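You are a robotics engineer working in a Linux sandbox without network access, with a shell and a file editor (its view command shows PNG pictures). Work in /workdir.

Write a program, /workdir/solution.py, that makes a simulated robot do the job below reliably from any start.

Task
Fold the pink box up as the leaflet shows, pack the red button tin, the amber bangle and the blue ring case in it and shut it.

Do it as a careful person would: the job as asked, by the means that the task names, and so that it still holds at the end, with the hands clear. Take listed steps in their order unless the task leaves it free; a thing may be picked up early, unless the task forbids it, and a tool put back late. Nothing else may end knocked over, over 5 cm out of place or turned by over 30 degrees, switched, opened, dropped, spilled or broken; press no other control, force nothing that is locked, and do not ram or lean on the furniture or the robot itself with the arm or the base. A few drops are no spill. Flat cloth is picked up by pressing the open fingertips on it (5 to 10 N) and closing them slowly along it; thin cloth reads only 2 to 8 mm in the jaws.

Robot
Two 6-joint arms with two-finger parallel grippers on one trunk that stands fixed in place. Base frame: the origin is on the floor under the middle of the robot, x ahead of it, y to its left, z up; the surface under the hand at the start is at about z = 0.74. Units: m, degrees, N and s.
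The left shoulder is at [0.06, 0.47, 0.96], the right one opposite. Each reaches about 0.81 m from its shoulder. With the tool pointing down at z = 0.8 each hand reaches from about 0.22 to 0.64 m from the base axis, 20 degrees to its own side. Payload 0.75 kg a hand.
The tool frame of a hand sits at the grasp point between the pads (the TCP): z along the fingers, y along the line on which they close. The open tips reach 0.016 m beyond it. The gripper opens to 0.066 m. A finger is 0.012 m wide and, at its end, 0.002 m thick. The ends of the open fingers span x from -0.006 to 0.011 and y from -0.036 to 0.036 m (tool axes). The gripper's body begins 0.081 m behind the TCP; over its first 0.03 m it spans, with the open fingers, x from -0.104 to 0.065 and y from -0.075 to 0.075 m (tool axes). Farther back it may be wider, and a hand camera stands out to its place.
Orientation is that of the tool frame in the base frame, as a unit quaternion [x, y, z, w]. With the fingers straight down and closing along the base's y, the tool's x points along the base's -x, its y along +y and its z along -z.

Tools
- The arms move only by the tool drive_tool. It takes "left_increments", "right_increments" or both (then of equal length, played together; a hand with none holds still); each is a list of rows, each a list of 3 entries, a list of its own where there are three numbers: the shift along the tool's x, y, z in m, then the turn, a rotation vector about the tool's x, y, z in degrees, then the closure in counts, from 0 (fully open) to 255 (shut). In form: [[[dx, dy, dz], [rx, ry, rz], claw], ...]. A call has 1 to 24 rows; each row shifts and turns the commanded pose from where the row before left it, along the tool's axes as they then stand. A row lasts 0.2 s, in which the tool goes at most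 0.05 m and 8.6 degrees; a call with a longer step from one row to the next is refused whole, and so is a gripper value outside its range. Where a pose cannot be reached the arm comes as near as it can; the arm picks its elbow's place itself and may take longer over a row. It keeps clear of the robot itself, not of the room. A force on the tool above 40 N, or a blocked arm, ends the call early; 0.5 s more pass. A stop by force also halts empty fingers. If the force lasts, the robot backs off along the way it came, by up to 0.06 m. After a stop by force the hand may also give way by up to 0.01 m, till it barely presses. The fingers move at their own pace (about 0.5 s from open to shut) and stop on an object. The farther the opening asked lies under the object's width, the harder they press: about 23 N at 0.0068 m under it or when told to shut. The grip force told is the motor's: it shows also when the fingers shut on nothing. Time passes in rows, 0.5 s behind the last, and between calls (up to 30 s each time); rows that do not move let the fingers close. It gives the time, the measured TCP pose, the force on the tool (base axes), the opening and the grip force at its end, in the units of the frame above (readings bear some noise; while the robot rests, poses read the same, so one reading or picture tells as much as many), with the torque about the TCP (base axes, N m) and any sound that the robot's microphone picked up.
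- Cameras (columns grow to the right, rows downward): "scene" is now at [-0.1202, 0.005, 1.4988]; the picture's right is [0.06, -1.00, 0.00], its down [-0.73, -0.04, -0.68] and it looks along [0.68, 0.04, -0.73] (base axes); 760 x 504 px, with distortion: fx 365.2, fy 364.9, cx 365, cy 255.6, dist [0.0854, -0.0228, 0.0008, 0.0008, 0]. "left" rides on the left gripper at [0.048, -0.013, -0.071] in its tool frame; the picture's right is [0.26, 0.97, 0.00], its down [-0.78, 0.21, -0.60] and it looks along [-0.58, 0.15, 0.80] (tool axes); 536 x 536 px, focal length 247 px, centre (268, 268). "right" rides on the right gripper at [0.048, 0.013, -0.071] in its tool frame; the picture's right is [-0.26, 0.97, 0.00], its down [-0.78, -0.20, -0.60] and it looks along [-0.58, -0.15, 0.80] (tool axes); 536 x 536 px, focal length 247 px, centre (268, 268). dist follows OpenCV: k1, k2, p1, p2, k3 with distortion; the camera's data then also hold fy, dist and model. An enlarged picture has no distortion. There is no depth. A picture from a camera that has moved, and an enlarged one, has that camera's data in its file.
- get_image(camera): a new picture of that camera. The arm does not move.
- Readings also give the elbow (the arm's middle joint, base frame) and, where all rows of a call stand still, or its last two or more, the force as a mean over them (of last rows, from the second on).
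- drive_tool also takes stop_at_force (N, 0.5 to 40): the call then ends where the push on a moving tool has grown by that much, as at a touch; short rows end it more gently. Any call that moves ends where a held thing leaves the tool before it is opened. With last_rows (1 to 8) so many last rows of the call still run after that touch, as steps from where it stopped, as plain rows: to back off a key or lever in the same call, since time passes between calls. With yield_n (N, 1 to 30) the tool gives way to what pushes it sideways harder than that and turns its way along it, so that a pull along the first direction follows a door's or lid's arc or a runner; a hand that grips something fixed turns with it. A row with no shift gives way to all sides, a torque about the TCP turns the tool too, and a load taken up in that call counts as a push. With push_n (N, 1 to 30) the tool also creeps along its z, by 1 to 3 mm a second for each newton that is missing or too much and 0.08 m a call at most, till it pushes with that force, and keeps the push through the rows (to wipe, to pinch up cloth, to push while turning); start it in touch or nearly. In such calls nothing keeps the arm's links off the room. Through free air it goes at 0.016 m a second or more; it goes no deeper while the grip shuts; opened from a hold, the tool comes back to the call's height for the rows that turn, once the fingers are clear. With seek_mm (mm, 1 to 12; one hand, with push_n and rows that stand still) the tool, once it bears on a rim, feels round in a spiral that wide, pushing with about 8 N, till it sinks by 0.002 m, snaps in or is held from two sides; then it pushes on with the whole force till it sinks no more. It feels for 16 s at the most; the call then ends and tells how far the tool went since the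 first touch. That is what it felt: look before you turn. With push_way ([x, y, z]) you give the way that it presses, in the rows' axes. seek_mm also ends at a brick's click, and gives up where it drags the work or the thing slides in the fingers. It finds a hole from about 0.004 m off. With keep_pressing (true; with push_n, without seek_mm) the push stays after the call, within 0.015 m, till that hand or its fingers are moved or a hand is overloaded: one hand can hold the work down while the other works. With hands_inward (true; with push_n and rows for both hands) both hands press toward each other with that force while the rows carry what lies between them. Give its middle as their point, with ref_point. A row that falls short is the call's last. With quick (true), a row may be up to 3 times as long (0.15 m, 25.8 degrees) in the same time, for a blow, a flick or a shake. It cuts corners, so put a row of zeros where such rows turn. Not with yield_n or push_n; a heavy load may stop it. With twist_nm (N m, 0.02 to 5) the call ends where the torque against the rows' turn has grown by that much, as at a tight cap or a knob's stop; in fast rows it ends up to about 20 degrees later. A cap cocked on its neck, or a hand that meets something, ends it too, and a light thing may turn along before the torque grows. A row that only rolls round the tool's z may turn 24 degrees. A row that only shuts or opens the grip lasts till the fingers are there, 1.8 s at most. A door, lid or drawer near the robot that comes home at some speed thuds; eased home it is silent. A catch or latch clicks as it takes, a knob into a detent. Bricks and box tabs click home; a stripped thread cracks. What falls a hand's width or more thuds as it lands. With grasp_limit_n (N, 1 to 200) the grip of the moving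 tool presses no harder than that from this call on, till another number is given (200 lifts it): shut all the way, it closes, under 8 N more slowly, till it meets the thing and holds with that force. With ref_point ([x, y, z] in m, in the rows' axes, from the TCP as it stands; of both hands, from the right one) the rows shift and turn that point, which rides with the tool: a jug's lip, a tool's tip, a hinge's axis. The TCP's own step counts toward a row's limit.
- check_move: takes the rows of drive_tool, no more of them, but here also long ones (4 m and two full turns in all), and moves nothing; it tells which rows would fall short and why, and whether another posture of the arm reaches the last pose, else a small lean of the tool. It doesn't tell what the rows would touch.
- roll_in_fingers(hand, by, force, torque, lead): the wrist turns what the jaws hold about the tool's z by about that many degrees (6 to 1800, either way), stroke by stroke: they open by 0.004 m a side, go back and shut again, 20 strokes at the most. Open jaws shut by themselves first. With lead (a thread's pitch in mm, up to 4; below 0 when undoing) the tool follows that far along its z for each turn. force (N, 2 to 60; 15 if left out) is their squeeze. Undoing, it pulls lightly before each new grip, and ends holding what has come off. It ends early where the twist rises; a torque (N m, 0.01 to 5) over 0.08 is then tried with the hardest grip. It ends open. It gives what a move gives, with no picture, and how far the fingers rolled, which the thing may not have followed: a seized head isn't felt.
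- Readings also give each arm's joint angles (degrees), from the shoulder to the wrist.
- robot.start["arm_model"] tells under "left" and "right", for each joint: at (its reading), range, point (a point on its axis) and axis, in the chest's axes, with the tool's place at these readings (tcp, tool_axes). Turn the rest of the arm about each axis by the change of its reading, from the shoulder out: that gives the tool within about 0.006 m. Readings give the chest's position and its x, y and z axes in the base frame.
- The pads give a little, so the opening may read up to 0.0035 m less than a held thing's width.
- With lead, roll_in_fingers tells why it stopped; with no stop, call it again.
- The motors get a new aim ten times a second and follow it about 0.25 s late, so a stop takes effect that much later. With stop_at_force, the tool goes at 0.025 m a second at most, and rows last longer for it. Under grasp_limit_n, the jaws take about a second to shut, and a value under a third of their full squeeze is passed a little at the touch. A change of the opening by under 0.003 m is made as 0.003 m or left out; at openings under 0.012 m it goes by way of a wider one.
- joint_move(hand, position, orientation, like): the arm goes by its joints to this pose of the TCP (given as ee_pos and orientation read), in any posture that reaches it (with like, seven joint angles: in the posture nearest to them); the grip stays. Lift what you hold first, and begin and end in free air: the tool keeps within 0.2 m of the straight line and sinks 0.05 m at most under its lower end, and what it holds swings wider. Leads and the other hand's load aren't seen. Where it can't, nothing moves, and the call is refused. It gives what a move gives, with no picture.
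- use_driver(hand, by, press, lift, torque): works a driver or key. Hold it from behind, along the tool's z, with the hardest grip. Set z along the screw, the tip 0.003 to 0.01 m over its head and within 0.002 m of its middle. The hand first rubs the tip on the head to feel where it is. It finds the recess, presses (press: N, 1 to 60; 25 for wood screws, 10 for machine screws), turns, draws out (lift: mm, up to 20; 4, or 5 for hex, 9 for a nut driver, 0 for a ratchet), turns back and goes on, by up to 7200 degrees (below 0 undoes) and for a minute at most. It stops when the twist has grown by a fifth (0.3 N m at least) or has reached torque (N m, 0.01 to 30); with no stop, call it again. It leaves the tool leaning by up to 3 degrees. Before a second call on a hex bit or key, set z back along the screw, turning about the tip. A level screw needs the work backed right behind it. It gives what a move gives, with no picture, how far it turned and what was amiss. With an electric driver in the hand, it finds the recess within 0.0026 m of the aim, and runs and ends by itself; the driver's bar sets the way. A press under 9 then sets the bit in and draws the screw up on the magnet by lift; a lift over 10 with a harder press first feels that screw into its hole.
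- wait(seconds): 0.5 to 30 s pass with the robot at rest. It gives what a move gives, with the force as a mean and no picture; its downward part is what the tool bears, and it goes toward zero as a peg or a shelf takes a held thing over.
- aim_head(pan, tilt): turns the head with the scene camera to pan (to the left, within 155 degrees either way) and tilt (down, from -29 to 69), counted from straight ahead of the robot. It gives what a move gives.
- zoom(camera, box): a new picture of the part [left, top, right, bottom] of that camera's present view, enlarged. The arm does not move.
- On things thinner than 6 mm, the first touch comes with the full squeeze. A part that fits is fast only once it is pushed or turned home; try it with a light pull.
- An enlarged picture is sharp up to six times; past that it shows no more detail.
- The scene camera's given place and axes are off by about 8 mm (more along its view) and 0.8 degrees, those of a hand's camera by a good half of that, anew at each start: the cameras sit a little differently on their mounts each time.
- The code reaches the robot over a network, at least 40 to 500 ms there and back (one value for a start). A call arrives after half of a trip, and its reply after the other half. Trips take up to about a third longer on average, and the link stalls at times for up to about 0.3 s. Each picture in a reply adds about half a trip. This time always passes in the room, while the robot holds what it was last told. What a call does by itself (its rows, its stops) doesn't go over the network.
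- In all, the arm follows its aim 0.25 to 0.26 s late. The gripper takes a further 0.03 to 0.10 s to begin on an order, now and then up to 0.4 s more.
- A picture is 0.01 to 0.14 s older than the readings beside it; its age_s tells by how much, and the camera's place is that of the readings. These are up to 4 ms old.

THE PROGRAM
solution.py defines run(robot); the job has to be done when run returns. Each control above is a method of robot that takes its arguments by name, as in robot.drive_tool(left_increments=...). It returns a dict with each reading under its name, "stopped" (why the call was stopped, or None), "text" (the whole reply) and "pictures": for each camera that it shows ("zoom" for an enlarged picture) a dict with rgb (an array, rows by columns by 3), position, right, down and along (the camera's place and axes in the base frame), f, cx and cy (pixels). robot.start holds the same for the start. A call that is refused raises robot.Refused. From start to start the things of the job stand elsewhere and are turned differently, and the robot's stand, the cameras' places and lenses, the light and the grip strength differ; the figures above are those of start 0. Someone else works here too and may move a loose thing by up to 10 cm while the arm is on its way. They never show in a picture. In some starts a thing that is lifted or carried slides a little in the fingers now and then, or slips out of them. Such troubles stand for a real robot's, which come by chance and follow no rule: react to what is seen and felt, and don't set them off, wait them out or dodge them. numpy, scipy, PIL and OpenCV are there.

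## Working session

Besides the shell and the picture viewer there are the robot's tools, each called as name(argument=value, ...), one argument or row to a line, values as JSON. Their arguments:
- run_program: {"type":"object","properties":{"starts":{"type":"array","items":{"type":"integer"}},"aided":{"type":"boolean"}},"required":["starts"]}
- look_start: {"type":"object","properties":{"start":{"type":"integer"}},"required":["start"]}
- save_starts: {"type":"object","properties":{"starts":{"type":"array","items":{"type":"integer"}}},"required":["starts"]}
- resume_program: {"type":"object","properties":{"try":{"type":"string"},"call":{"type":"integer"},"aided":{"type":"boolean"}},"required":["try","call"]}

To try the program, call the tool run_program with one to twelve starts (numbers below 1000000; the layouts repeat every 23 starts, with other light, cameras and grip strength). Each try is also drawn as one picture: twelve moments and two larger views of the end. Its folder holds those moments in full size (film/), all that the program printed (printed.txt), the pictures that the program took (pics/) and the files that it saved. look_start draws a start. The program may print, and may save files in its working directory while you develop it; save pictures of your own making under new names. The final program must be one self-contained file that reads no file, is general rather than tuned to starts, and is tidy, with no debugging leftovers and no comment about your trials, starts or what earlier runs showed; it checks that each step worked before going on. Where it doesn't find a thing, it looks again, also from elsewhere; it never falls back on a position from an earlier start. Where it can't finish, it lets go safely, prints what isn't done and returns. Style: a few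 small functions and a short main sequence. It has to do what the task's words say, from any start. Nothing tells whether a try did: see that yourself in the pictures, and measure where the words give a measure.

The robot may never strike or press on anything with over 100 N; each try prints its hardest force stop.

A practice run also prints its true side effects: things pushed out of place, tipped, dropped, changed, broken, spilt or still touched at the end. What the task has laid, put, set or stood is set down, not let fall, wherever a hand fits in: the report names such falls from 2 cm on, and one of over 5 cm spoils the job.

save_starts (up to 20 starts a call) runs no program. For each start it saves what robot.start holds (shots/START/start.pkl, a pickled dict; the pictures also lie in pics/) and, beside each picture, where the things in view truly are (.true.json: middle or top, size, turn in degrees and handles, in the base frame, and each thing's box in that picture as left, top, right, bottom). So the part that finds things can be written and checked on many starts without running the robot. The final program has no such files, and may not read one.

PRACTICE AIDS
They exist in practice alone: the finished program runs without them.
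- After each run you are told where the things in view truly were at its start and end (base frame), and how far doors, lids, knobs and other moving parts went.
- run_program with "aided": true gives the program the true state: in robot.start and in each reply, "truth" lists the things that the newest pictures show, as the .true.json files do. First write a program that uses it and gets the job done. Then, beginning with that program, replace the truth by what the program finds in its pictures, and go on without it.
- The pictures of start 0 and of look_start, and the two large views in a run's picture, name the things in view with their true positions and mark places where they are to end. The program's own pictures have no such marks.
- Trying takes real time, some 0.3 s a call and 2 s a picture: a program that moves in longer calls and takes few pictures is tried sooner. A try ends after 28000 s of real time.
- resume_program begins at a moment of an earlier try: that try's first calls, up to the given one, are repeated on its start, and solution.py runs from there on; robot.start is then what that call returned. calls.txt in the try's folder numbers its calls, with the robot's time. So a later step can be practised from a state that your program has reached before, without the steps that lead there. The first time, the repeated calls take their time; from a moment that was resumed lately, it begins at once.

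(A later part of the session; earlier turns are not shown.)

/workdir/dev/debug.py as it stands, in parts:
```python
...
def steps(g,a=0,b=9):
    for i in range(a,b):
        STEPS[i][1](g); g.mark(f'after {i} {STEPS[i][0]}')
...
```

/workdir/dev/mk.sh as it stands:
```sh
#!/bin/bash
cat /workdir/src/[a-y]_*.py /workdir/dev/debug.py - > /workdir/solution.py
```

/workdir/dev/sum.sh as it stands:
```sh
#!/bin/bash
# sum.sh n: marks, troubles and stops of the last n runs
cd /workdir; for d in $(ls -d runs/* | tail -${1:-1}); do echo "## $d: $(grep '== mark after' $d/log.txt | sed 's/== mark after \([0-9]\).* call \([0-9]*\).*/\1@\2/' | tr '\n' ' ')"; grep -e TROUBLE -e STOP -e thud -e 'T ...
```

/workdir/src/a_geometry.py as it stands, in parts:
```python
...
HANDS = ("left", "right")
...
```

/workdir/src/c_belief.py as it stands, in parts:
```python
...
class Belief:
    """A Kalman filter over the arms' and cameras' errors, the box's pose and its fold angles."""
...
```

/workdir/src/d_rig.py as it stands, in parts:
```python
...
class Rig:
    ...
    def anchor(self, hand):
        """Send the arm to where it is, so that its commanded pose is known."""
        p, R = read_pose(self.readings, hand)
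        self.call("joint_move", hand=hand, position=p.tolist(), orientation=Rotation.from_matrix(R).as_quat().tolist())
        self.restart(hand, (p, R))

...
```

run_program(
  starts=[38,58],
  aided=true,
)

```text
start 38: the program ran to its end; ended at 2229 s after 910 calls; force stops 0; side effects: none; picture: runs/114_start38/film.png
truly, at the start (base frame, m): pink box middle [0.38, -0.132, 0.741], turned 167.0 degrees; red button tin middle [0.595, 0.032, 0.749], turned 124.0 degrees; pink box inside top [0.379, -0.133, 0.742], turned 167.0 degrees; amber bangle middle [0.411, 0.147, 0.749], turned -36.0 degrees; blue ring case middle [0.504, 0.115, 0.752], turned -79.0 degrees; pink box inner wall middle [0.416, 0.023, 0.741], turned to -0.0 degrees (shut 90.0, open 0.0); pink box right front ear middle [0.294, -0.007, 0.741], turned to -0.0 degrees (shut 90.0, open 0.0); pink box wall top middle [0.41, -0.004, 0.741], turned to -0.0 degrees (shut 90.0, open 0.0); pink box front wall middle [0.403, -0.033, 0.741], turned to -0.0 degrees (shut 90.0, open 0.0); pink box right side middle [0.27, -0.106, 0.741], turned to -0.0 degrees (shut 90.0, open 0.0); small folded orange t-shirt middle [0.39, 0.335, 0.771], turned -89.0 degrees; pink box back wall middle [0.356, -0.231, 0.741], turned to -0.0 degrees (shut 90.0, open 0.0); pink box right back ear middle [0.247, -0.205, 0.741], turned to 0.0 degrees (shut 90.0, open 0.0); small folded blue t-shirt middle [0.393, 0.339, 0.75], turned -91.0 degrees; pink box left side middle [0.489, -0.158, 0.741], turned to -0.0 degrees (shut 90.0, open 0.0); pink box left front ear middle [0.512, -0.059, 0.741], turned to -0.0 degrees (shut 90.0, open 0.0)
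truly, at the end (base frame, m): pink box middle [0.366, -0.037, 0.741], turned 179.0 degrees; blue ring case middle [0.408, -0.018, 0.755], turned 178.0 degrees; small folded orange t-shirt middle [0.39, 0.335, 0.771], turned -89.0 degrees; small folded blue t-shirt middle [0.393, 0.339, 0.75], turned -91.0 degrees; pink box wall top middle [0.368, 0.036, 0.794], turned to 86.5 degrees (shut 90.0, open 0.0); pink box right front ear middle [0.31, 0.038, 0.768], turned to 89.6 degrees (shut 90.0, open 0.0); pink box front wall middle [0.368, 0.039, 0.768], turned to 89.5 degrees (shut 90.0, open 0.0); pink box right back ear middle [0.306, -0.108, 0.768], turned to 89.6 degrees (shut 90.0, open 0.0); pink box inner wall middle [0.367, 0.033, 0.768], turned to 92.7 degrees (shut 90.0, open 0.0); pink box lid flap middle [0.367, 0.03, 0.769], turned to 89.3 degrees (shut 90.0, open 0.0); pink box back wall middle [0.364, -0.112, 0.768], turned to 90.0 degrees (shut 90.0, open 0.0)
truly, parts that move: pink box inner wall turns from 90 (shut) to 0 (open) degrees: -0 at the start, -0 to 108.4 on the way, 92.7 at the end; pink box right front ear turns from 90 (shut) to 0 (open) degrees: -0 at the start, -14.3 to 150 on the way, 89.6 at the end; pink box wall top turns from 90 (shut) to 0 (open) degrees: -0 at the start, -0.2 to 99.7 on the way, 86.5 at the end; pink box front wall turns from 90 (shut) to 0 (open) degrees: -0 at the start, -2.9 to 90.5 on the way, 89.5 at the end; pink box right side turns from 90 (shut) to 0 (open) degrees: -0 at the start, -0 to 143.7 on the way, 89.3 at the end; pink box back wall turns from 90 (shut) to 0 (open) degrees: -0 at the start, -0.6 to 90.5 on the way, 90 at the end; pink box right back ear turns from 90 (shut) to 0 (open)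 degrees: 0 at the start, -14.3 to 149.5 on the way, 89.6 at the end; pink box left side turns from 90 (shut) to 0 (open) degrees: -0 at the start, -0 to 146.7 on the way, 89.6 at the end

start 58: the program ran to its end; ended at 2179 s after 881 calls; force stops 0; side effects: none; picture: runs/114_start58/film.png
truly, at the start (base frame, m): pink box middle [0.359, -0.215, 0.741], turned 161.0 degrees; red button tin middle [0.544, 0.006, 0.749], turned 41.0 degrees; pink box inside top [0.359, -0.217, 0.742], turned 161.0 degrees; amber bangle middle [0.341, 0.12, 0.749], turned -77.0 degrees; blue ring case middle [0.456, 0.04, 0.752], turned -95.0 degrees; pink box inner wall middle [0.41, -0.064, 0.741], turned to -0.0 degrees (shut 90.0, open 0.0); pink box right front ear middle [0.285, -0.083, 0.741], turned to -0.0 degrees (shut 90.0, open 0.0); pink box wall top middle [0.401, -0.091, 0.741], turned to -0.0 degrees (shut 90.0, open 0.0); pink box front wall middle [0.392, -0.119, 0.741], turned to -0.0 degrees (shut 90.0, open 0.0); small folded orange t-shirt middle [0.39, 0.335, 0.771], turned -89.0 degrees; pink box back wall middle [0.327, -0.312, 0.741], turned to -0.0 degrees (shut 90.0, open 0.0); small folded blue t-shirt middle [0.393, 0.339, 0.75], turned -91.0 degrees; pink box right side middle [0.252, -0.18, 0.741], turned to -0.0 degrees (shut 90.0, open 0.0); pink box left side middle [0.466, -0.251, 0.741], turned to -0.0 degrees (shut 90.0, open 0.0); pink box right back ear middle [0.22, -0.276, 0.741], turned to 0.0 degrees (shut 90.0, open 0.0); pink box left back ear middle [0.433, -0.347, 0.741], turned to 0.0 degrees (shut 90.0, open 0.0)
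truly, at the end (base frame, m): pink box middle [0.359, -0.037, 0.741], turned 180.0 degrees; blue ring case middle [0.402, -0.015, 0.755], turned 179.0 degrees; small folded orange t-shirt middle [0.39, 0.335, 0.771], turned -89.0 degrees; small folded blue t-shirt middle [0.393, 0.339, 0.75], turned -91.0 degrees; pink box wall top middle [0.359, 0.036, 0.794], turned to 87.6 degrees (shut 90.0, open 0.0); pink box right front ear middle [0.302, 0.036, 0.768], turned to 89.6 degrees (shut 90.0, open 0.0); pink box right back ear middle [0.301, -0.11, 0.768], turned to 89.5 degrees (shut 90.0, open 0.0); pink box front wall middle [0.359, 0.038, 0.768], turned to 89.5 degrees (shut 90.0, open 0.0); pink box back wall middle [0.359, -0.114, 0.768], turned to 87.7 degrees (shut 90.0, open 0.0); pink box inner wall middle [0.359, 0.032, 0.768], turned to 91.6 degrees (shut 90.0, open 0.0); pink box lid flap middle [0.359, 0.028, 0.768], turned to 86.1 degrees (shut 90.0, open 0.0)
truly, parts that move: pink box inner wall turns from 90 (shut) to 0 (open) degrees: -0 at the start, -0 to 108.4 on the way, 91.6 at the end; pink box right front ear turns from 90 (shut) to 0 (open) degrees: -0 at the start, -20.7 to 150.7 on the way, 89.6 at the end; pink box wall top turns from 90 (shut) to 0 (open) degrees: -0 at the start, -0.2 to 100.1 on the way, 87.6 at the end; pink box front wall turns from 90 (shut) to 0 (open) degrees: -0 at the start, -1.9 to 90.5 on the way, 89.5 at the end; pink box back wall turns from 90 (shut) to 0 (open) degrees: -0 at the start, -0.6 to 90.5 on the way, 87.7 at the end; pink box right side turns from 90 (shut) to 0 (open) degrees: -0 at the start, -0 to 146.1 on the way, 89.5 at the end; pink box left side turns from 90 (shut) to 0 (open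) degrees: -0 at the start, -0 to 148.7 on the way, 89.5 at the end; pink box right back ear turns from 90 (shut) to 0 (open) degrees: 0 at the start, -20.7 to 150 on the way, 89.5 at the end
```

```bash
cd /workdir && dev/sum.sh 2; d=$(ls -d runs/*_start38 | tail -1); sed -n '9,32p' $d/log.txt | cut -c1-130; for d in $(ls -d runs/* | tail -2); do grep -A14 "mark after 7" $d/log.txt | cut -c1-150; done
```

```text
## runs/114_start38: 0@22 1@61 2@93 3@359 4@449 5@531 6@797 7@858 8@910 
## runs/114_start58: 0@22 1@77 2@101 3@345 4@429 5@507 6@764 7@826 8@881 
30 TROUBLE the amber bangle is not in the fingers 
35 spotted red button tin [589  35  -1   0] err[-6.  3.] -35 tilt0  box[ 5 -4  1]-0 
35 aside left [0.5888 0.0345 2.0944] [0.55   0.35   1.0472] 39 True 241  box[ 5 -4  1]-0 
38 over red button tin [590  36  -2   0] err[-5.  4.] -36 tilt0  box[ 5 -4  1]-0 
41 picked  l [172.7 208.    6.4] F[-3.  1.  1.] op50/16  box[ 5 -4  1]-0 
43 set     l [ 62.6 507.6   6.8] F[-5. -1.  1.] op50/16  box[ 5 -4  1]-0 
47 spotted red button tin [551 348   1   0] err[-8.  0.] 27 tilt0  box[ 5 -4  1]-0 
48 spotted blue ring case [497 117  10  -1] err[-7.  2.] -1 tilt0  box[ 5 -4  1]-0 
48 aside left [0.4973 0.1167 0.1697] [ 0.49    0.19   -0.3539] 0 True 250  box[ 5 -4  1]-0 
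50 over blue ring case [500 119  13  -1] err[-4.  4.] 2 tilt0  box[ 5 -4  1]-0 
55 picked  l [ 66.1 270.    6.5] F[-2.  1.  4.] op44/16  box[ 5 -4  1]-0 
57 set     l [ 39.  337.    7.1] F[-1.  0.  1.] op44/16  box[ 5 -4  1]-0 
61 spotted blue ring case [487 189 -21   0] err[-7.  0.] 1 tilt0  box[ 5 -4  1]-0 
== mark after 1 making room call 61 t 129.0
62 measured 458 0.98 0.000  at[ 375 -129  -13]  box[ 5 -3  1]0 
63 measured 456 0.98 0.000  at[ 375 -129  -13]  box[ 5 -3  1]0 
71 measured 421 0.98 0.000  at[ 353 -143   -4]  box[ 5 -4  1]-1 
79 measured 391 0.97 0.000  at[ 347 -147   -2]  box[ 5 -3  1]-1 
== mark after 2 placing the blank call 93 t 208.6
94 measured 392 0.97 0.000 <far -0/0> at[ 348 -147   -2]  box[ 4 -3  1]-1 
98 felt    r [142.7 -20.4  -0.3] F[-2. -1. 10.] op65/0  box[ 4 -3  1]-1 
100 felt    r [140.9 -22.1  -0.5] F[-6. -5.  8.] op65/0  box[ 2 -4  1]-1 
101 felt    r [131.5 -21.9  -0.3] F[5. 2. 1.] op66/0  box[-4 -4  1]0 
103  b-1.6 x-1 r [131.4 -20.9   0.9] F[-1.  1. 21.] op65/10  box[-4 -4  1]0 
105  b-1.6 x-1 r [131.2 -20.9   0.4] F[-1. -0. 22.] op65/10  box[-4 -4  1]0 
== mark after 7 packing call 858 t 2081.0
859 measured 449 0.92 0.000 <lid 0/-0> <back -0/0> <flap 54/53> at[352  31  -1]  box[ 5 -2  1]-0 
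860 measured 454 0.92 0.000  at[352  31  -1]  box[ 5 -2  1]-0 
870 measured 449 0.92 0.000  at[361 -38   0]  box[ 4 -3  1]-0 
872 hold    l [-54.2 -36.7   1.8] F[-0. -0. 12.] op0/20  box[ 4 -3  1]-0 
876 raised  r [  -0.  -167.9  194.9] F[-2. -1. -4.] op2/17 back=52 nBE=87 flap=44 lid=10 box[ 4 -4  1]-1 
885 measured 462 0.92 0.000 <lid -0/-0> <back 21/21> <flap 50/49> at[361 -38   0] back=21 flap=49 box[ 4 -3  1]-1 
887 hold    l [-3.4 70.6 54.2] F[-2.  3. 21.] op0/21  box[ 4 -3  1]-1 
890 lid     r [   2.5 -112.8  145. ] F[-3. -2.  1.] op0/21 lid=8.6 box[ 4 -3  1]-1 
891 lid     r [  4.  -69.1 105.5] F[-2. -3.  2.] op66/0 back=90 nBE=90 fBE=90 box[ 4 -3  1]-1 
892 lid     r [  5.6 -56.6 104.5] F[-1. -3.  2.] op66/0 lid=22 box[ 4 -3  1]-1 
893 lid     r [  6.6 -45.4  99.5] F[-2. -4.  2.] op66/0 lid=34 box[ 4 -3  1]-1 
894 lid     r [  6.5 -35.6  94.1] F[-3. -3.  1.] op66/0 lid=44 box[ 4 -3  1]-1 
895 lid     r [  6.2 -30.6  88.4] F[-1. -4.  2.] op66/0 lid=52 box[ 4 -3  1]-1 
898 measured 255 0.87 0.000 <lid 54/52> <flap 47/49> at[360 -36  -1]  box[ 4 -3  1]-0 
== mark after 7 packing call 826 t 2023.8
827 measured 471 0.92 0.000 <lid -0/0> <back 0/-0> <flap 48/47> at[349  33   1]  box[2 1 1]-1 
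828 measured 471 0.92 0.000  at[349  33   1]  box[2 1 1]-1 
839 measured 478 0.92 0.000  at[358 -38   1]  box[2 0 1]-1 
841 hold    l [-51.9 -34.8   1.5] F[ 0. -0. 14.] op0/26  box[2 0 1]-1 
847 raised  r [  -1.7 -171.9  196.2] F[-1. -2. -5.] op2/18 back=52 nBE=87 fBE=87 lid=9 flap=39 box[ 2 -1  1]-1 
856 measured 469 0.93 0.000 <lid 1/-0> <back 20/21> <flap 45/44> at[359 -38   1] back=21 flap=44 box[1 0 1]-1 
858 hold    l [-0.5 74.2 55.1] F[-2.  1. 20.] op0/26  box[1 0 1]-1 
861 lid     r [   2.6 -113.8  145. ] F[-2. -1.  1.] op0/25 lid=8.6 box[1 0 1]-1 
862 lid     r [  2.3 -70.6 104.9] F[-2. -3.  1.] op66/0 back=90 nBE=90 fBE=90 box[1 0 1]-1 
863 lid     r [  5.5 -58.  103.1] F[-1. -3.  1.] op66/0 lid=20 box[1 0 1]-1 
864 lid     r [  6. -47.  99.] F[-2. -4.  2.] op66/0 lid=32 box[1 0 1]-1 
865 lid     r [  5.8 -38.8  94.3] F[-3. -4.  1.] op66/0 lid=42 box[1 0 1]-1 
866 lid     r [  5.8 -32.   87.2] F[-1. -3.  3.] op66/0 lid=51 box[ 1 -1  1]-1 
869 measured 250 0.86 0.000 <lid 53/51> <flap 42/44> at[358 -37   1]  box[2 0 1]-1 
```

```bash
cd /workdir; sed -n '3,14p' runs/114_start58/log.txt | cut -c1-130; cp runs/112_start38/state_22.pkl dev/state.pkl && dev/mk.sh <<'E'
def main(g):
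    for h in HANDS: g.anchor(h)
    steps(g,1,3)
E
```

```text
23 spotted amber bangle [339 118   3   0] err[-2. -2.] -10 tilt0  box[ 0 -1  1]-1 
23 aside left [0.3388 0.1178 0.    ] [ 0.51    0.19   -0.5236] 0 True 251  box[ 0 -1  1]-1 
25 over amber bangle [339 118  -1   0] err[-2. -2.] -14 tilt0  box[ 0 -1  1]-1 
30 picked  l [-130.6  337.2    3.3] F[-0.  0.  1.] op0/18  box[ 0 -1  1]-1 
30 TROUBLE the amber bangle is not in the fingers  box[ 0 -1  1]-1 
35 spotted amber bangle [396  60   0   0] err[-2. -1.] -12 tilt0  box[ 0 -1  1]-1 
35 aside left [0.3959 0.0595 0.    ] [ 0.51    0.19   -0.5236] 0 True 250  box[ 0 -1  1]-1 
37 over amber bangle [396  59  -2   0] err[-2. -2.] -14 tilt0  box[ 0 -1  1]-1 
41 picked  l [-57.8 298.2   5.1] F[-0.  1.  6.] op3/17  box[ 0 -1  1]-1 
43 set     l [ 24.3 458.7   6.7] F[-0.  0.  2.] op3/17  box[ 0 -1  1]-1 
47 spotted amber bangle [508 192   4   0] err[-5. -1.] 21 tilt0  box[ 0 -1  1]-1 
48 spotted red button tin [540   7   3   0] err[-4.  1.] -38 tilt0  box[ 0 -1  1]-1 
```

resume_program(
  try="112_start38",
  call=44,
  aided=true,
)

```text
start 38: the program ran to its end; ended at 271 s after 79 calls; force stops 0; side effects: none; picture: runs/115_start38/film.png
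truly, at the start (base frame, m): pink box middle [0.38, -0.132, 0.741], turned 167.0 degrees; red button tin middle [0.595, 0.032, 0.749], turned 124.0 degrees; pink box inside top [0.379, -0.133, 0.742], turned 167.0 degrees; amber bangle middle [0.411, 0.147, 0.749], turned -36.0 degrees; blue ring case middle [0.504, 0.115, 0.752], turned -79.0 degrees; pink box inner wall middle [0.416, 0.023, 0.741], turned to -0.0 degrees (shut 90.0, open 0.0); pink box right front ear middle [0.294, -0.007, 0.741], turned to -0.0 degrees (shut 90.0, open 0.0); pink box wall top middle [0.41, -0.004, 0.741], turned to -0.0 degrees (shut 90.0, open 0.0); pink box front wall middle [0.403, -0.033, 0.741], turned to -0.0 degrees (shut 90.0, open 0.0); pink box right side middle [0.27, -0.106, 0.741], turned to -0.0 degrees (shut 90.0, open 0.0); small folded orange t-shirt middle [0.39, 0.335, 0.771], turned -89.0 degrees; pink box back wall middle [0.356, -0.231, 0.741], turned to -0.0 degrees (shut 90.0, open 0.0); pink box right back ear middle [0.247, -0.205, 0.741], turned to 0.0 degrees (shut 90.0, open 0.0); small folded blue t-shirt middle [0.393, 0.339, 0.75], turned -91.0 degrees; pink box left side middle [0.489, -0.158, 0.741], turned to -0.0 degrees (shut 90.0, open 0.0); pink box left front ear middle [0.512, -0.059, 0.741], turned to -0.0 degrees (shut 90.0, open 0.0)
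truly, at the end (base frame, m): pink box middle [0.353, -0.15, 0.741], turned 177.0 degrees; red button tin middle [0.355, 0.188, 0.749], turned 65.0 degrees; pink box inside top [0.353, -0.152, 0.743], turned 177.0 degrees; amber bangle middle [0.557, 0.329, 0.749], turned -40.0 degrees; blue ring case middle [0.514, 0.187, 0.752], turned -110.0 degrees; small folded orange t-shirt middle [0.39, 0.335, 0.771], turned -89.0 degrees; pink box lid flap middle [0.338, -0.443, 0.741], turned to 0.0 degrees (shut 90.0, open 0.0); small folded blue t-shirt middle [0.393, 0.339, 0.75], turned -91.0 degrees; pink box right lid wing middle [0.24, -0.348, 0.741], turned to 0.0 degrees (shut 90.0, open 0.0); pink box lid middle [0.343, -0.35, 0.741], turned to 0.0 degrees (shut 90.0, open 0.0); pink box left lid wing middle [0.445, -0.358, 0.741], turned to 0.1 degrees (shut 90.0, open 0.0); pink box right back ear middle [0.235, -0.246, 0.741], turned to 0.0 degrees (shut 90.0, open 0.0); pink box back wall middle [0.348, -0.252, 0.741], turned to -0.0 degrees (shut 90.0, open 0.0); pink box left back ear middle [0.46, -0.257, 0.741], turned to 0.0 degrees (shut 90.0, open 0.0); pink box right side middle [0.24, -0.145, 0.741], turned to 0.0 degrees (shut 90.0, open 0.0); pink box left side middle [0.465, -0.156, 0.741], turned to 0.0 degrees (shut 90.0, open 0.0)
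truly, parts that move: pink box inner wall turns from 90 (shut) to 0 (open) degrees: -0 at the start, -0 to 0.1 on the way, 0.1 at the end; pink box right front ear turns from 90 (shut) to 0 (open) degrees: -0 at the start, -0 to -0 on the way, 0 at the end; pink box wall top turns from 90 (shut) to 0 (open) degrees: -0 at the start, -0.1 to -0 on the way, -0.1 at the end; pink box front wall turns from 90 (shut) to 0 (open) degrees: -0 at the start, -0 to -0 on the way, -0 at the end; pink box right side turns from 90 (shut) to 0 (open) degrees: -0 at the start, -0 to -0 on the way, 0 at the end; pink box back wall turns from 90 (shut) to 0 (open) degrees: -0 at the start, -0 to -0 on the way, -0 at the end; pink box right back ear turns from 90 (shut) to 0 (open) degrees: 0 at the start, 0 to 0 on the way, 0 at the end; pink box left side turns from 90 (shut) to 0 (open) degrees: -0 at the start, -0 to -0 on the way, 0 at the end
```

```bash
cd /workdir && cut -c1-130 $(ls -d runs/* | tail -1)/log.txt; cp runs/112_start58/state_815.pkl dev/state.pkl && dev/mk.sh <<'E'
def main(g):
    for h in HANDS: g.anchor(h)
    g.belief.x[Belief.BOX]=[0.36,-0.038,0]
    g.belief.locked = ("front", "top", "inner", "far", "near", "far front ear", "near front ear")
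    steps(g,8,9)
E
```

```text
27 spotted amber bangle [550 329   1   0] err[-7. -0.] 41 tilt0  box[ 4 -3  1]-0 
28 spotted red button tin [606 -42   2   0] err[-6.  3.] -32 tilt0  box[ 4 -3  1]-0 
28 aside right [ 0.6056 -0.0419  0.5236] [0.42   0.06   0.5236] -39 True 183  box[ 4 -3  1]-0 
31 over red button tin [605 -38  -4   0] err[-7.  7.] -38 tilt0  box[ 4 -3  1]-0 
37 picked  r [204.7 139.4   5.9] F[-1. -0.  1.] op50/16  box[ 4 -3  1]-0 
39 set     r [ -1.7 195.6   7.9] F[ 0. -4.  2.] op50/16  box[ 4 -3  1]-0 
44 spotted red button tin [423  62   7   0] err[-4.  2.] -27 tilt4  box[ 4 -3  1]-0 
44 aside left [0.4231 0.0617 0.    ] [ 0.35    0.19   -1.0472] 0 True 247  box[ 4 -3  1]-0 
46 over red button tin [423  62  -8   0] err[-4.  2.] -42 tilt4  box[ 4 -3  1]-0 
50 picked  l [  2.  195.5   4.4] F[-2.  1.  4.] op50/16  box[ 4 -3  1]-0 
52 set     l [-96.9 304.9   7. ] F[ 0. -1.  2.] op50/16  box[ 4 -3  1]-0 
56 spotted red button tin [351 189 -10   0] err[-4.  1.] 15 tilt0  box[ 4 -3  1]-0 
57 spotted blue ring case [498 117  11  -1] err[-6.  2.] -0 tilt0  box[ 4 -3  1]-0 
57 aside left [0.4979 0.1166 0.1845] [ 0.51    0.19   -0.3391] 0 True 257  box[ 4 -3  1]-0 
59 over blue ring case [500 119  12  -1] err[-4.  4.] 1 tilt0  box[ 4 -3  1]-0 
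63 picked  l [ 66.3 270.    6.6] F[-1.  1.  5.] op44/16  box[ 4 -3  1]-0 
65 set     l [ 59.5 341.6   8.3] F[ 1. -0.  1.] op44/16  box[ 4 -3  1]-0 
69 spotted blue ring case [506 188 -20   0] err[-8.  1.] -0 tilt0  box[ 4 -3  1]-0 
== mark after 1 making room call 69 t 190.4
70 measured 454 0.98 0.000  at[ 375 -129  -13]  box[ 5 -3  1]-0 
71 measured 455 0.98 0.000  at[ 375 -129  -13]  box[ 5 -3  1]-0 
79 measured 414 0.97 0.000  at[ 352 -144   -4]  box[ 5 -4  1]-1 
87 measured 392 0.97 0.000  at[ 348 -147   -3]  box[ 5 -3  1]-0 
== mark after 2 placing the blank call 101 t 270.8
== mark end call 101 t 270.8
```

resume_program(
  try="112_start58",
  call=856,
  aided=true,
)

```text
start 58: the program ran to its end; ended at 2483 s after 146 calls; force stops 1, the hardest at 56 N; side effects: none; picture: runs/116_start58/film.png
truly, at the start (base frame, m): pink box middle [0.359, -0.215, 0.741], turned 161.0 degrees; red button tin middle [0.544, 0.006, 0.749], turned 41.0 degrees; pink box inside top [0.359, -0.217, 0.742], turned 161.0 degrees; amber bangle middle [0.341, 0.12, 0.749], turned -77.0 degrees; blue ring case middle [0.456, 0.04, 0.752], turned -95.0 degrees; pink box inner wall middle [0.41, -0.064, 0.741], turned to -0.0 degrees (shut 90.0, open 0.0); pink box right front ear middle [0.285, -0.083, 0.741], turned to -0.0 degrees (shut 90.0, open 0.0); pink box wall top middle [0.401, -0.091, 0.741], turned to -0.0 degrees (shut 90.0, open 0.0); pink box front wall middle [0.392, -0.119, 0.741], turned to -0.0 degrees (shut 90.0, open 0.0); small folded orange t-shirt middle [0.39, 0.335, 0.771], turned -89.0 degrees; pink box back wall middle [0.327, -0.312, 0.741], turned to -0.0 degrees (shut 90.0, open 0.0); small folded blue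 t-shirt middle [0.393, 0.339, 0.75], turned -91.0 degrees; pink box right side middle [0.252, -0.18, 0.741], turned to -0.0 degrees (shut 90.0, open 0.0); pink box left side middle [0.466, -0.251, 0.741], turned to -0.0 degrees (shut 90.0, open 0.0); pink box right back ear middle [0.22, -0.276, 0.741], turned to 0.0 degrees (shut 90.0, open 0.0); pink box left back ear middle [0.433, -0.347, 0.741], turned to 0.0 degrees (shut 90.0, open 0.0)
truly, at the end (base frame, m): pink box middle [0.36, 0.062, 0.741], turned -180.0 degrees; red button tin middle [0.326, 0.08, 0.752], turned 164.0 degrees; pink box inside top [0.36, 0.06, 0.742], turned -180.0 degrees; amber bangle middle [0.368, 0.038, 0.751], turned -71.0 degrees; blue ring case middle [0.404, 0.089, 0.755], turned 180.0 degrees; small folded orange t-shirt middle [0.39, 0.335, 0.771], turned -89.0 degrees; small folded blue t-shirt middle [0.393, 0.339, 0.75], turned -91.0 degrees; pink box lid flap middle [0.362, -0.198, 0.823], turned to 62.8 degrees (shut 90.0, open 0.0); pink box wall top middle [0.36, 0.135, 0.794], turned to 95.1 degrees (shut 90.0, open 0.0); pink box front wall middle [0.36, 0.137, 0.768], turned to 89.5 degrees (shut 90.0, open 0.0); pink box inner wall middle [0.36, 0.131, 0.767], turned to 84.1 degrees (shut 90.0, open 0.0); pink box right lid wing middle [0.28, -0.127, 0.792], turned to 90.8 degrees (shut 90.0, open 0.0); pink box right side middle [0.274, 0.061, 0.768], turned to 89.9 degrees (shut 90.0, open 0.0); pink box lid middle [0.362, -0.132, 0.772], turned to 21.9 degrees (shut 90.0, open 0.0); pink box left lid wing middle [0.442, -0.126, 0.792], turned to 94.8 degrees (shut 90.0, open 0.0); pink box left side middle [0.446, 0.062, 0.768], turned to 89.8 degrees (shut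 90.0, open 0.0)
truly, parts that move: pink box inner wall turns from 90 (shut) to 0 (open) degrees: -0 at the start, -0 to 87.8 on the way, 84.1 at the end; pink box right front ear turns from 90 (shut) to 0 (open) degrees: -0 at the start, -0 to 89.6 on the way, 89.6 at the end; pink box wall top turns from 90 (shut) to 0 (open) degrees: -0 at the start, -0 to 95.7 on the way, 95.1 at the end; pink box front wall turns from 90 (shut) to 0 (open) degrees: -0 at the start, -0 to 90 on the way, 89.5 at the end; pink box back wall turns from 90 (shut) to 0 (open) degrees: -0 at the start, -0.2 to 49 on the way, 2 at the end; pink box right side turns from 90 (shut) to 0 (open) degrees: -0 at the start, -0 to 89.9 on the way, 89.9 at the end; pink box left side turns from 90 (shut) to 0 (open) degrees: -0 at the start, -0 to 89.8 on the way, 89.8 at the end; pink box right back ear turns from 90 (shut) to 0 (open) degrees: 0 at the start, 0 to 98.2 on the way, 97.3 at the end
```

```bash
cd /workdir && cut -c1-150 $(ls -d runs/* | tail -1)/log.txt
```

```text
820 measured 138 0.85 0.131 <lid 24/57> <back 60/21> <flap 52/55> at[357 -37   0] inner=84 top=96 back=21 lid=57 box[ 2 32  1]-1 
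822 measured 387 0.90 0.000 <lid 56/57> <back 21/21> <flap 56/55> at[357  -5   0]  box[2 0 1]-1 
823 measured 424 0.90 0.000 <lid 58/57> <back 20/21> <flap 56/55> at[357  -5   0]  box[2 0 1]-1 
824 measured 27 0.83 0.152 <lid 66/57> <back 30/21> <flap 72/55> at[360 -28 -18]  box[-1 23  1]17 
825 measured 391 0.90 0.000  at[357  -5   0]  box[2 0 1]-1 
836 measured 200 0.89 0.023  at[358 -40   0] inner=85 top=94 back=19 nBE=98 fBE=97 lid=55 box[2 1 1]-1 
838 measured 186 0.89 0.020  at[358 -40   0]  box[2 1 1]-1 
839 measured 423 0.90 0.000 <back 20/19> <lid 54/55> <flap 55/55> <fW 96/95> <fBE 96/97> <nW 91/91> <nBE 98/98> at[358 -39   0]  box[2 0 1]-1 
841 hold    l [ 1.2 71.9 55.2] F[-2. -1. 17.] op0/25  box[2 0 1]-1 
   STOP 842 stopped in row 14 (right hand): the force on the tool passed its limit at 56 N (the readings are from after th
842 TROUBLE an arm met something lid=89 flap=82 box[2 0 1]-1 
855 measured 419 0.91 0.000 <lid 54/54> <back 10/9> <flap 56/56> at[359 -39   0] back=9 lid=54 flap=56 box[1 0 1]-1 
857 hold    l [-0.4 71.7 55.1] F[-1. -0. 17.] op0/26  box[1 0 1]-1 
859 lid     r [  3.2 -97.3  43.7] F[-0. -0. -2.] op0/23 inner=84 top=96 lid=17 flap=83 box[-1 77  1]-0 
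860 lid     r [  3.1 -88.5  46.7] F[-0. -0. -1.] op0/23  box[-2 84  1]-0 
861 lid     r [  3.7 -76.2  47.7] F[-3. -1.  1.] op0/23  box[-3 96  1]-0 
862 lid     r [  3.  -30.3  96.1] F[ 1. -1. -2.] op66/0 flap=74 box[ -2 101   1]-0 
863 lid     r [  3.2 -28.2  88.9] F[-3. -2.  2.] op66/0 flap=77 box[ -1 102   1]-0 
866 measured 40 0.78 0.422 <lid 76/18> <flap 28/77> at[357 -39   3]  box[  1 103   1]-3 
866 TROUBLE the lid has not come over  box[  1 103   1]-3 
875 measured 108 0.83 0.117 <lid 84/24> <back -1/2> <flap 94/60> at[358 -37   2] lid=24 flap=60 box[  0 102   1]-2 
877 measured 409 0.92 0.000 <lid 23/24> <back 3/2> <flap 61/60> at[355  64   1]  box[3 1 1]-1 
878 measured 408 0.91 0.000 <lid 24/24> <back 3/2> <flap 60/60> at[352  64   1]  box[6 1 1]-1 
879 measured 385 0.92 0.000  at[355  64   1]  box[3 1 1]-1 
890 measured 429 0.92 0.000  at[359 -38   0]  box[ 2 -1  1]-0 
892 hold    l [-51.2 -34.7   1.6] F[-1.  2. 14.] op0/26  box[ 2 -1  1]-0 
897 raised  r [   0.1 -165.4  194.3] F[-2. -3. -1.] op0/26  box[ 2 -1  1]-0 
906 measured 433 0.92 0.000 <lid 28/29> <back 4/3> <flap 63/62> at[359 -39   0] lid=29 flap=62 box[2 0 1]-0 
908 hold    l [-51.9 -37.1   1.6] F[ 2. -4. 13.] op0/25  box[2 0 1]-0 
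912 raised  r [   0.5 -165.   193.9] F[-3. -3.  0.] op0/18  box[2 0 1]-0 
921 measured 442 0.92 0.000 <lid 30/30> <back 3/3> <flap 63/62> at[359 -38   0]  box[ 2 -1  1]-0 
923 hold    l [-52.7 -34.8   1.4] F[ 0.  0. 17.] op0/23  box[ 2 -1  1]-0 
929 raised  r [   0.7 -165.3  194.5] F[-3. -3. -0.] op0/23  box[ 2 -1  1]-0 
938 measured 437 0.92 0.000 <lid 31/31> <back 3/2> <flap 63/62> at[359 -39   0]  box[2 0 1]-0 
940 hold    l [-1.9 71.4 55.1] F[ 1. -1. 18.] op0/26  box[2 0 1]-0 
942 lid     r [  3.4 -97.   44.2] F[-1. -1. -2.] op0/26 lid=16 flap=86 box[ 1 72  1]-0 
943 lid     r [  1.9 -88.6  46.9] F[-0. -0. -1.] op0/26  box[ 1 80  1]-0 
944 lid     r [  2.8 -77.4  48. ] F[-2. -1.  1.] op0/26  box[ 0 91  1]-0 
945 lid     r [  2.7 -31.8  96.3] F[-1. -1. -2.] op66/0 lid=20 flap=76 box[ 1 98  1]-0 
946 lid     r [  3.6 -29.6  88.5] F[-2. -2.  1.] op66/0 lid=18 flap=81 box[ 1 99  1]-0 
949 measured 54 0.79 0.419 <lid 76/18> <flap 36/81> at[360 -45   3]  box[  0 105   1]-3 
949 TROUBLE the lid has not come over  box[  0 105   1]-3 
958 measured 110 0.82 0.165 <lid 90/22> <back 4/2> <flap 94/63> at[361 -65   2] lid=22 flap=63 box[ -1 127   1]-2 
960 measured 436 0.92 0.000 <lid 21/22> <back 3/2> <flap 64/63> at[357  61   1]  box[3 1 1]-1 
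961 measured 334 0.90 0.001 <lid 24/22> <back 3/2> <flap 58/63> at[353  62   0]  box[7 0 1]-0 
Traceback (most recent call last):
  File "solution.py", line 1746, in run
    try: main(g)
         ~~~~^^^
  File "solution.py", line 1753, in main
    steps(g,8,9)
    ~~~~~^^^^^^^
  File "solution.py", line 1743, in steps
    STEPS[i][1](g); g.mark(f'after {i} {STEPS[i][0]}')
    ~~~~~~~~~~~^^^
  File "solution.py", line 1459, in shut_box
    g.until(shut, close, "the lid does not stay shut", tries=6)
    ~~~~~~~^^^^^^^^^^^^^^^^^^^^^^^^^^^^^^^^^^^^^^^^^^^^^^^^^^^^
  File "solution.py", line 899, in until
    raise Trouble(failure)
<run_path>.Trouble: the lid does not stay shut

== mark end call 961 t 2469.6
```

```bash
cd /workdir && ls && wc -l src/*.py && cat dev/mk.sh && cat dev/final.py
```

```text
dev
pics
runs
shots
solution.py
src
start0
  277 src/a_geometry.py
  250 src/b_vision.py
   78 src/c_belief.py
  294 src/d_rig.py
  319 src/e_fold.py
  121 src/f_front.py
  120 src/g_lid.py
  182 src/h_things.py
   53 src/i_main.py
 1694 total
#!/bin/bash
cat /workdir/src/[a-y]_*.py /workdir/dev/debug.py - > /workdir/solution.py
import glob,re
s=''
for f in sorted(glob.glob('/workdir/src/[a-y]_*.py')): s+=open(f).read().strip('\n')+'\n\n\n'
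s=s.replace('''    def say(self, *a, **k):
        pass

''','')
s=s.replace('''            except (Trouble, self.robot.Refused) as trouble:
                self.say(f"TROUBLE {trouble}")
''','''            except (Trouble, self.robot.Refused):
''')
s=re.sub(r'(?m)^ *(self\.g|self|g)\.(say|mark)\(.*\n','',s).rstrip('\n')+'\n'
assert 'say(' not in s and 'mark(' not in s and 'truth' not in s
compile(s,'solution.py','exec'); open('/workdir/solution.py','w').write(s); print(len(s.split('\n')),'lines; longest',max(map(len,s.split('\n'))))
```

```bash
cd /workdir && cat src/g_lid.py src/i_main.py
```

```text
# ---------------------------------------------------------------- the lid


def on_lid(back, lid, out):
    """The point on the outside of the lid that lies `out` mm from its crease, at these fold angles."""
    return put(panel_poses({"back": back, "lid": lid})["lid"], mm(0, -128.3 - out, -1))


def on_flap(back, lid, flap, depth=-1):
    """The point of the flap that lies 30 mm from its crease."""
    return put(panel_poses({"back": back, "lid": lid, "flap": flap})["flap"], mm(0, -300.5, depth))


def raise_lid(g, top=58):
    """Hold the floor down beside the things and lift the lid by its flap, so that it stays off the table."""
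    def pose(back):
        taut = rot(X, -back) @ mm(0, -min(back / 3, 3), 0)
        return g.at(on_flap(back, 0, flap, 0) + taut, rot(X, 90 - flap - 0.9 * back) @ aim(0, 0, 90))

    flap, start = g.belief.angles["flap"], g.belief.angles["back"]
    hold(g, "left", mm(-50, -40, 2), aim(20, -90, 180), 14)
    take_edge(g, "right", pose(start))
    g.move("right", [pose(back) for back in np.linspace(start, top, 9)], step=0.015, rest=2)
    g.say("raised", "right")
    g.call("wait", seconds=5)
    g.move("right", [pose(back) for back in np.linspace(top, 25, 4)], step=0.015, rest=0)
    leave_edge(g, "right")
    g.park("right")
    let_go(g, "left", 0.09)


def pusher(g, point, lean, opening=0):
    return g.at(point, aim(lean, 90, 90), pad(1, opening))


def straddle(g, lid, gap=0):
    """The open right hand with one fingertip on the lid and the other `gap` mm behind the back wall's top."""
    slope = np.radians(90 - lid)
    lean = 90 - lid + np.degrees(np.arcsin((13 * np.cos(slope) - gap * np.sin(slope)) / 66))
    return g.at(mm(0, -76.7 - gap, 41.6), aim(lean, 90, 90), pad(-1))


def push_lid(g, *poses, **options):
    g.move("right", poses, step=0.012, turn=3, rest=2, **options)
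    g.say("lid", "right", pad(1, g.opening("right")))
    if np.linalg.norm(g.force("right")) > 16:
        raise Trouble("the lid jams")


def swing_lid(g):
    """Get under the lid and push it up and over until its wings are in the box."""
    g.travel("right", pusher(g, mm(0, -310, 14), 42), 0, height=0.2)
    push_lid(g, *(pusher(g, on_lid(back, 0, out), lean) for back, out, lean in
                  ((5, 128, 42), (14, 124, 49), (26, 120, 55), (44, 114, 56), (62, 106, 55), (76, 96, 52))))
    push_lid(g, pusher(g, on_lid(84, 4, 70), 48, OPEN), pusher(g, on_lid(90, 10, 52), 47, OPEN), openings=[OPEN, OPEN])
    for lid, out, lean in ((25, 54, 48), (38, 57, 46), (48, 58, 44)):
        push_lid(g, pusher(g, on_lid(90, lid, out), lean, OPEN))


def push_back(g):
    """Stand the back wall up under a lid that is bent already, so that the wings ride over the ears."""
    def pose(back, opening=0):
        return g.at(on_lid(back, 0, -6), aim(45, 90, 90), pad(-1, opening))

    g.travel("right", pusher(g, mm(0, -160, 25), 43), 0, height=0.2)
    for backs in ((40, 52, 64), (76,), (90,)):
        push_lid(g, *map(pose, backs))
    push_lid(g, pose(90, OPEN), openings=[OPEN])


def tuck_flap(g, flap=114):
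    """The left fingertip bends the flap in and takes it behind the front wall while the lid comes down."""
    def tucker(lid, flap):
        return g.at(on_flap(90, lid, flap), aim(46, -90, 0))

    push_lid(g, straddle(g, 57, -1.5))
    g.belief.expect("back", 90, 1)
    g.belief.expect("lid", 56, 3)
    g.move("left", [g.tool("left")], rest=0)
    g.move("left", [g.at(mm(0, 110, 80), aim(46, -90, 0)), g.at(mm(0, 115, 135), aim(46, -90, 0))])
    if g.measure({"lid": (40, 76), "flap": (10, 90)}) > 0.09:
        raise Trouble("the lid has not come over")
    lid, rest = g.belief.angles["lid"], g.belief.angles["flap"]
    g.move("left", [tucker(lid - 1, angle) for angle in np.linspace(rest - 20, flap, 6)], step=0.008, rest=2)
    g.say("tucked", "left")
    for goal in (77, 79, 81):
        lids = np.linspace(lid, goal, int(goal - lid) // 4 + 2)[1:]
        g.drive({"left": g.plan("left", [tucker(min(angle, 78), flap) for angle in lids]),
                 "right": g.plan("right", [straddle(g, angle) for angle in lids])}, rest=2)
        g.say("both", "left")
        g.belief.expect("flap", flap, 3)
        lid, place = goal, g.belief.place
        if g.measure({"lid": (54, 86)}) < 0.04 and g.belief.angles["lid"] > 72.5:
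            g.belief.x[Belief.BOX] = place
            break
    g.shift("left", mm(0, 50, 25))
    push_lid(g, straddle(g, 84))
    push_lid(g, straddle(g, 92))
    g.call("wait", seconds=8)
    g.say("shut")
    g.shift("right", mm(0, -15, 30))
    g.shift("right", 0.13 * Z)
    for name, angle in (("back", 88), ("lid", 92), ("flap", 87)):
        g.belief.expect(name, angle, 1)


def shut_box(g):
    def close():
        bring(g, 0.36, -0.04)
        if g.belief.angles["back"] < 14 and g.belief.angles["lid"] < 30:
            return raise_lid(g)
        hold(g, "left", *BACKING["lid"], 16)
        (push_back if g.belief.angles["lid"] > 30 else swing_lid)(g)
        tuck_flap(g)

    def shut():
        angles = g.survey({"lid": (0, 100), "back": (0, 92), "flap": (30, 95)})
        return angles["back"] + angles["lid"] > 174

    g.until(shut, close, "the lid does not stay shut", tries=6)
# ---------------------------------------------------------------- the job


def learn_hands(g):
    """Look at the flat blank with each hand from several sides, to learn how far the arms are off their readings."""
    x, y, _ = g.belief.place
    for hand, s in (("right", -1), ("left", 1)):
        middle = np.array([np.clip(x, 0.35, 0.4), s * max(s * y, -0.05), TABLE])
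        for point, axes in ((mm(-60, 60 * s, 110), aim(15, -90 * s, 90)),
                            (mm(-50, 40 * s, 90), aim(35, -110 * s, 90 - 50 * s)),
                            (mm(20, 50 * s, 80), aim(25, -20 * s, 90 - 90 * s))):
            g.move(hand, [(middle + point - axes @ TIP, axes)], rest=3)
            g.look(hand)
        g.park(hand)


def find_blank(g):
    """Look for the flat blank ahead, and to the sides if it is not there."""
    for hand in HANDS:
        g.park(hand)
    for pan in (0, -15, 15, 0):
        g.call("aim_head", pan=pan, tilt=54)
        g.scene = g.picture("scene")
        g.belief = g.search({}, 180)[0]
        with suppress(Trouble):
            g.survey()
            break
    else:
        raise Trouble("the blank is not to be seen")
    learn_hands(g)


def place_blank(g):
    g.survey()
    bring(g, 0.34, -0.15)
    learn_hands(g)
    g.belief.trust_scene()


STEPS = (("finding the blank", find_blank), ("making room", clear_table), ("placing the blank", place_blank),
         ("the side walls", fold_side_walls), ("the ears", fold_all_ears), ("the front wall", fold_front),
         ("the wings and the flap", fold_wings_and_flap), ("packing", pack_things), ("shutting the lid", shut_box))


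def run(robot):
    g, left = Rig(robot), list(STEPS)
    try:
        while left:
            left[0][1](g)
            del left[0]
    except (Trouble, robot.Refused) as trouble:
        print(f"Stopped because {trouble}. Not done: {', '.join(name for name, _ in left)}.")
    g.withdraw()
```

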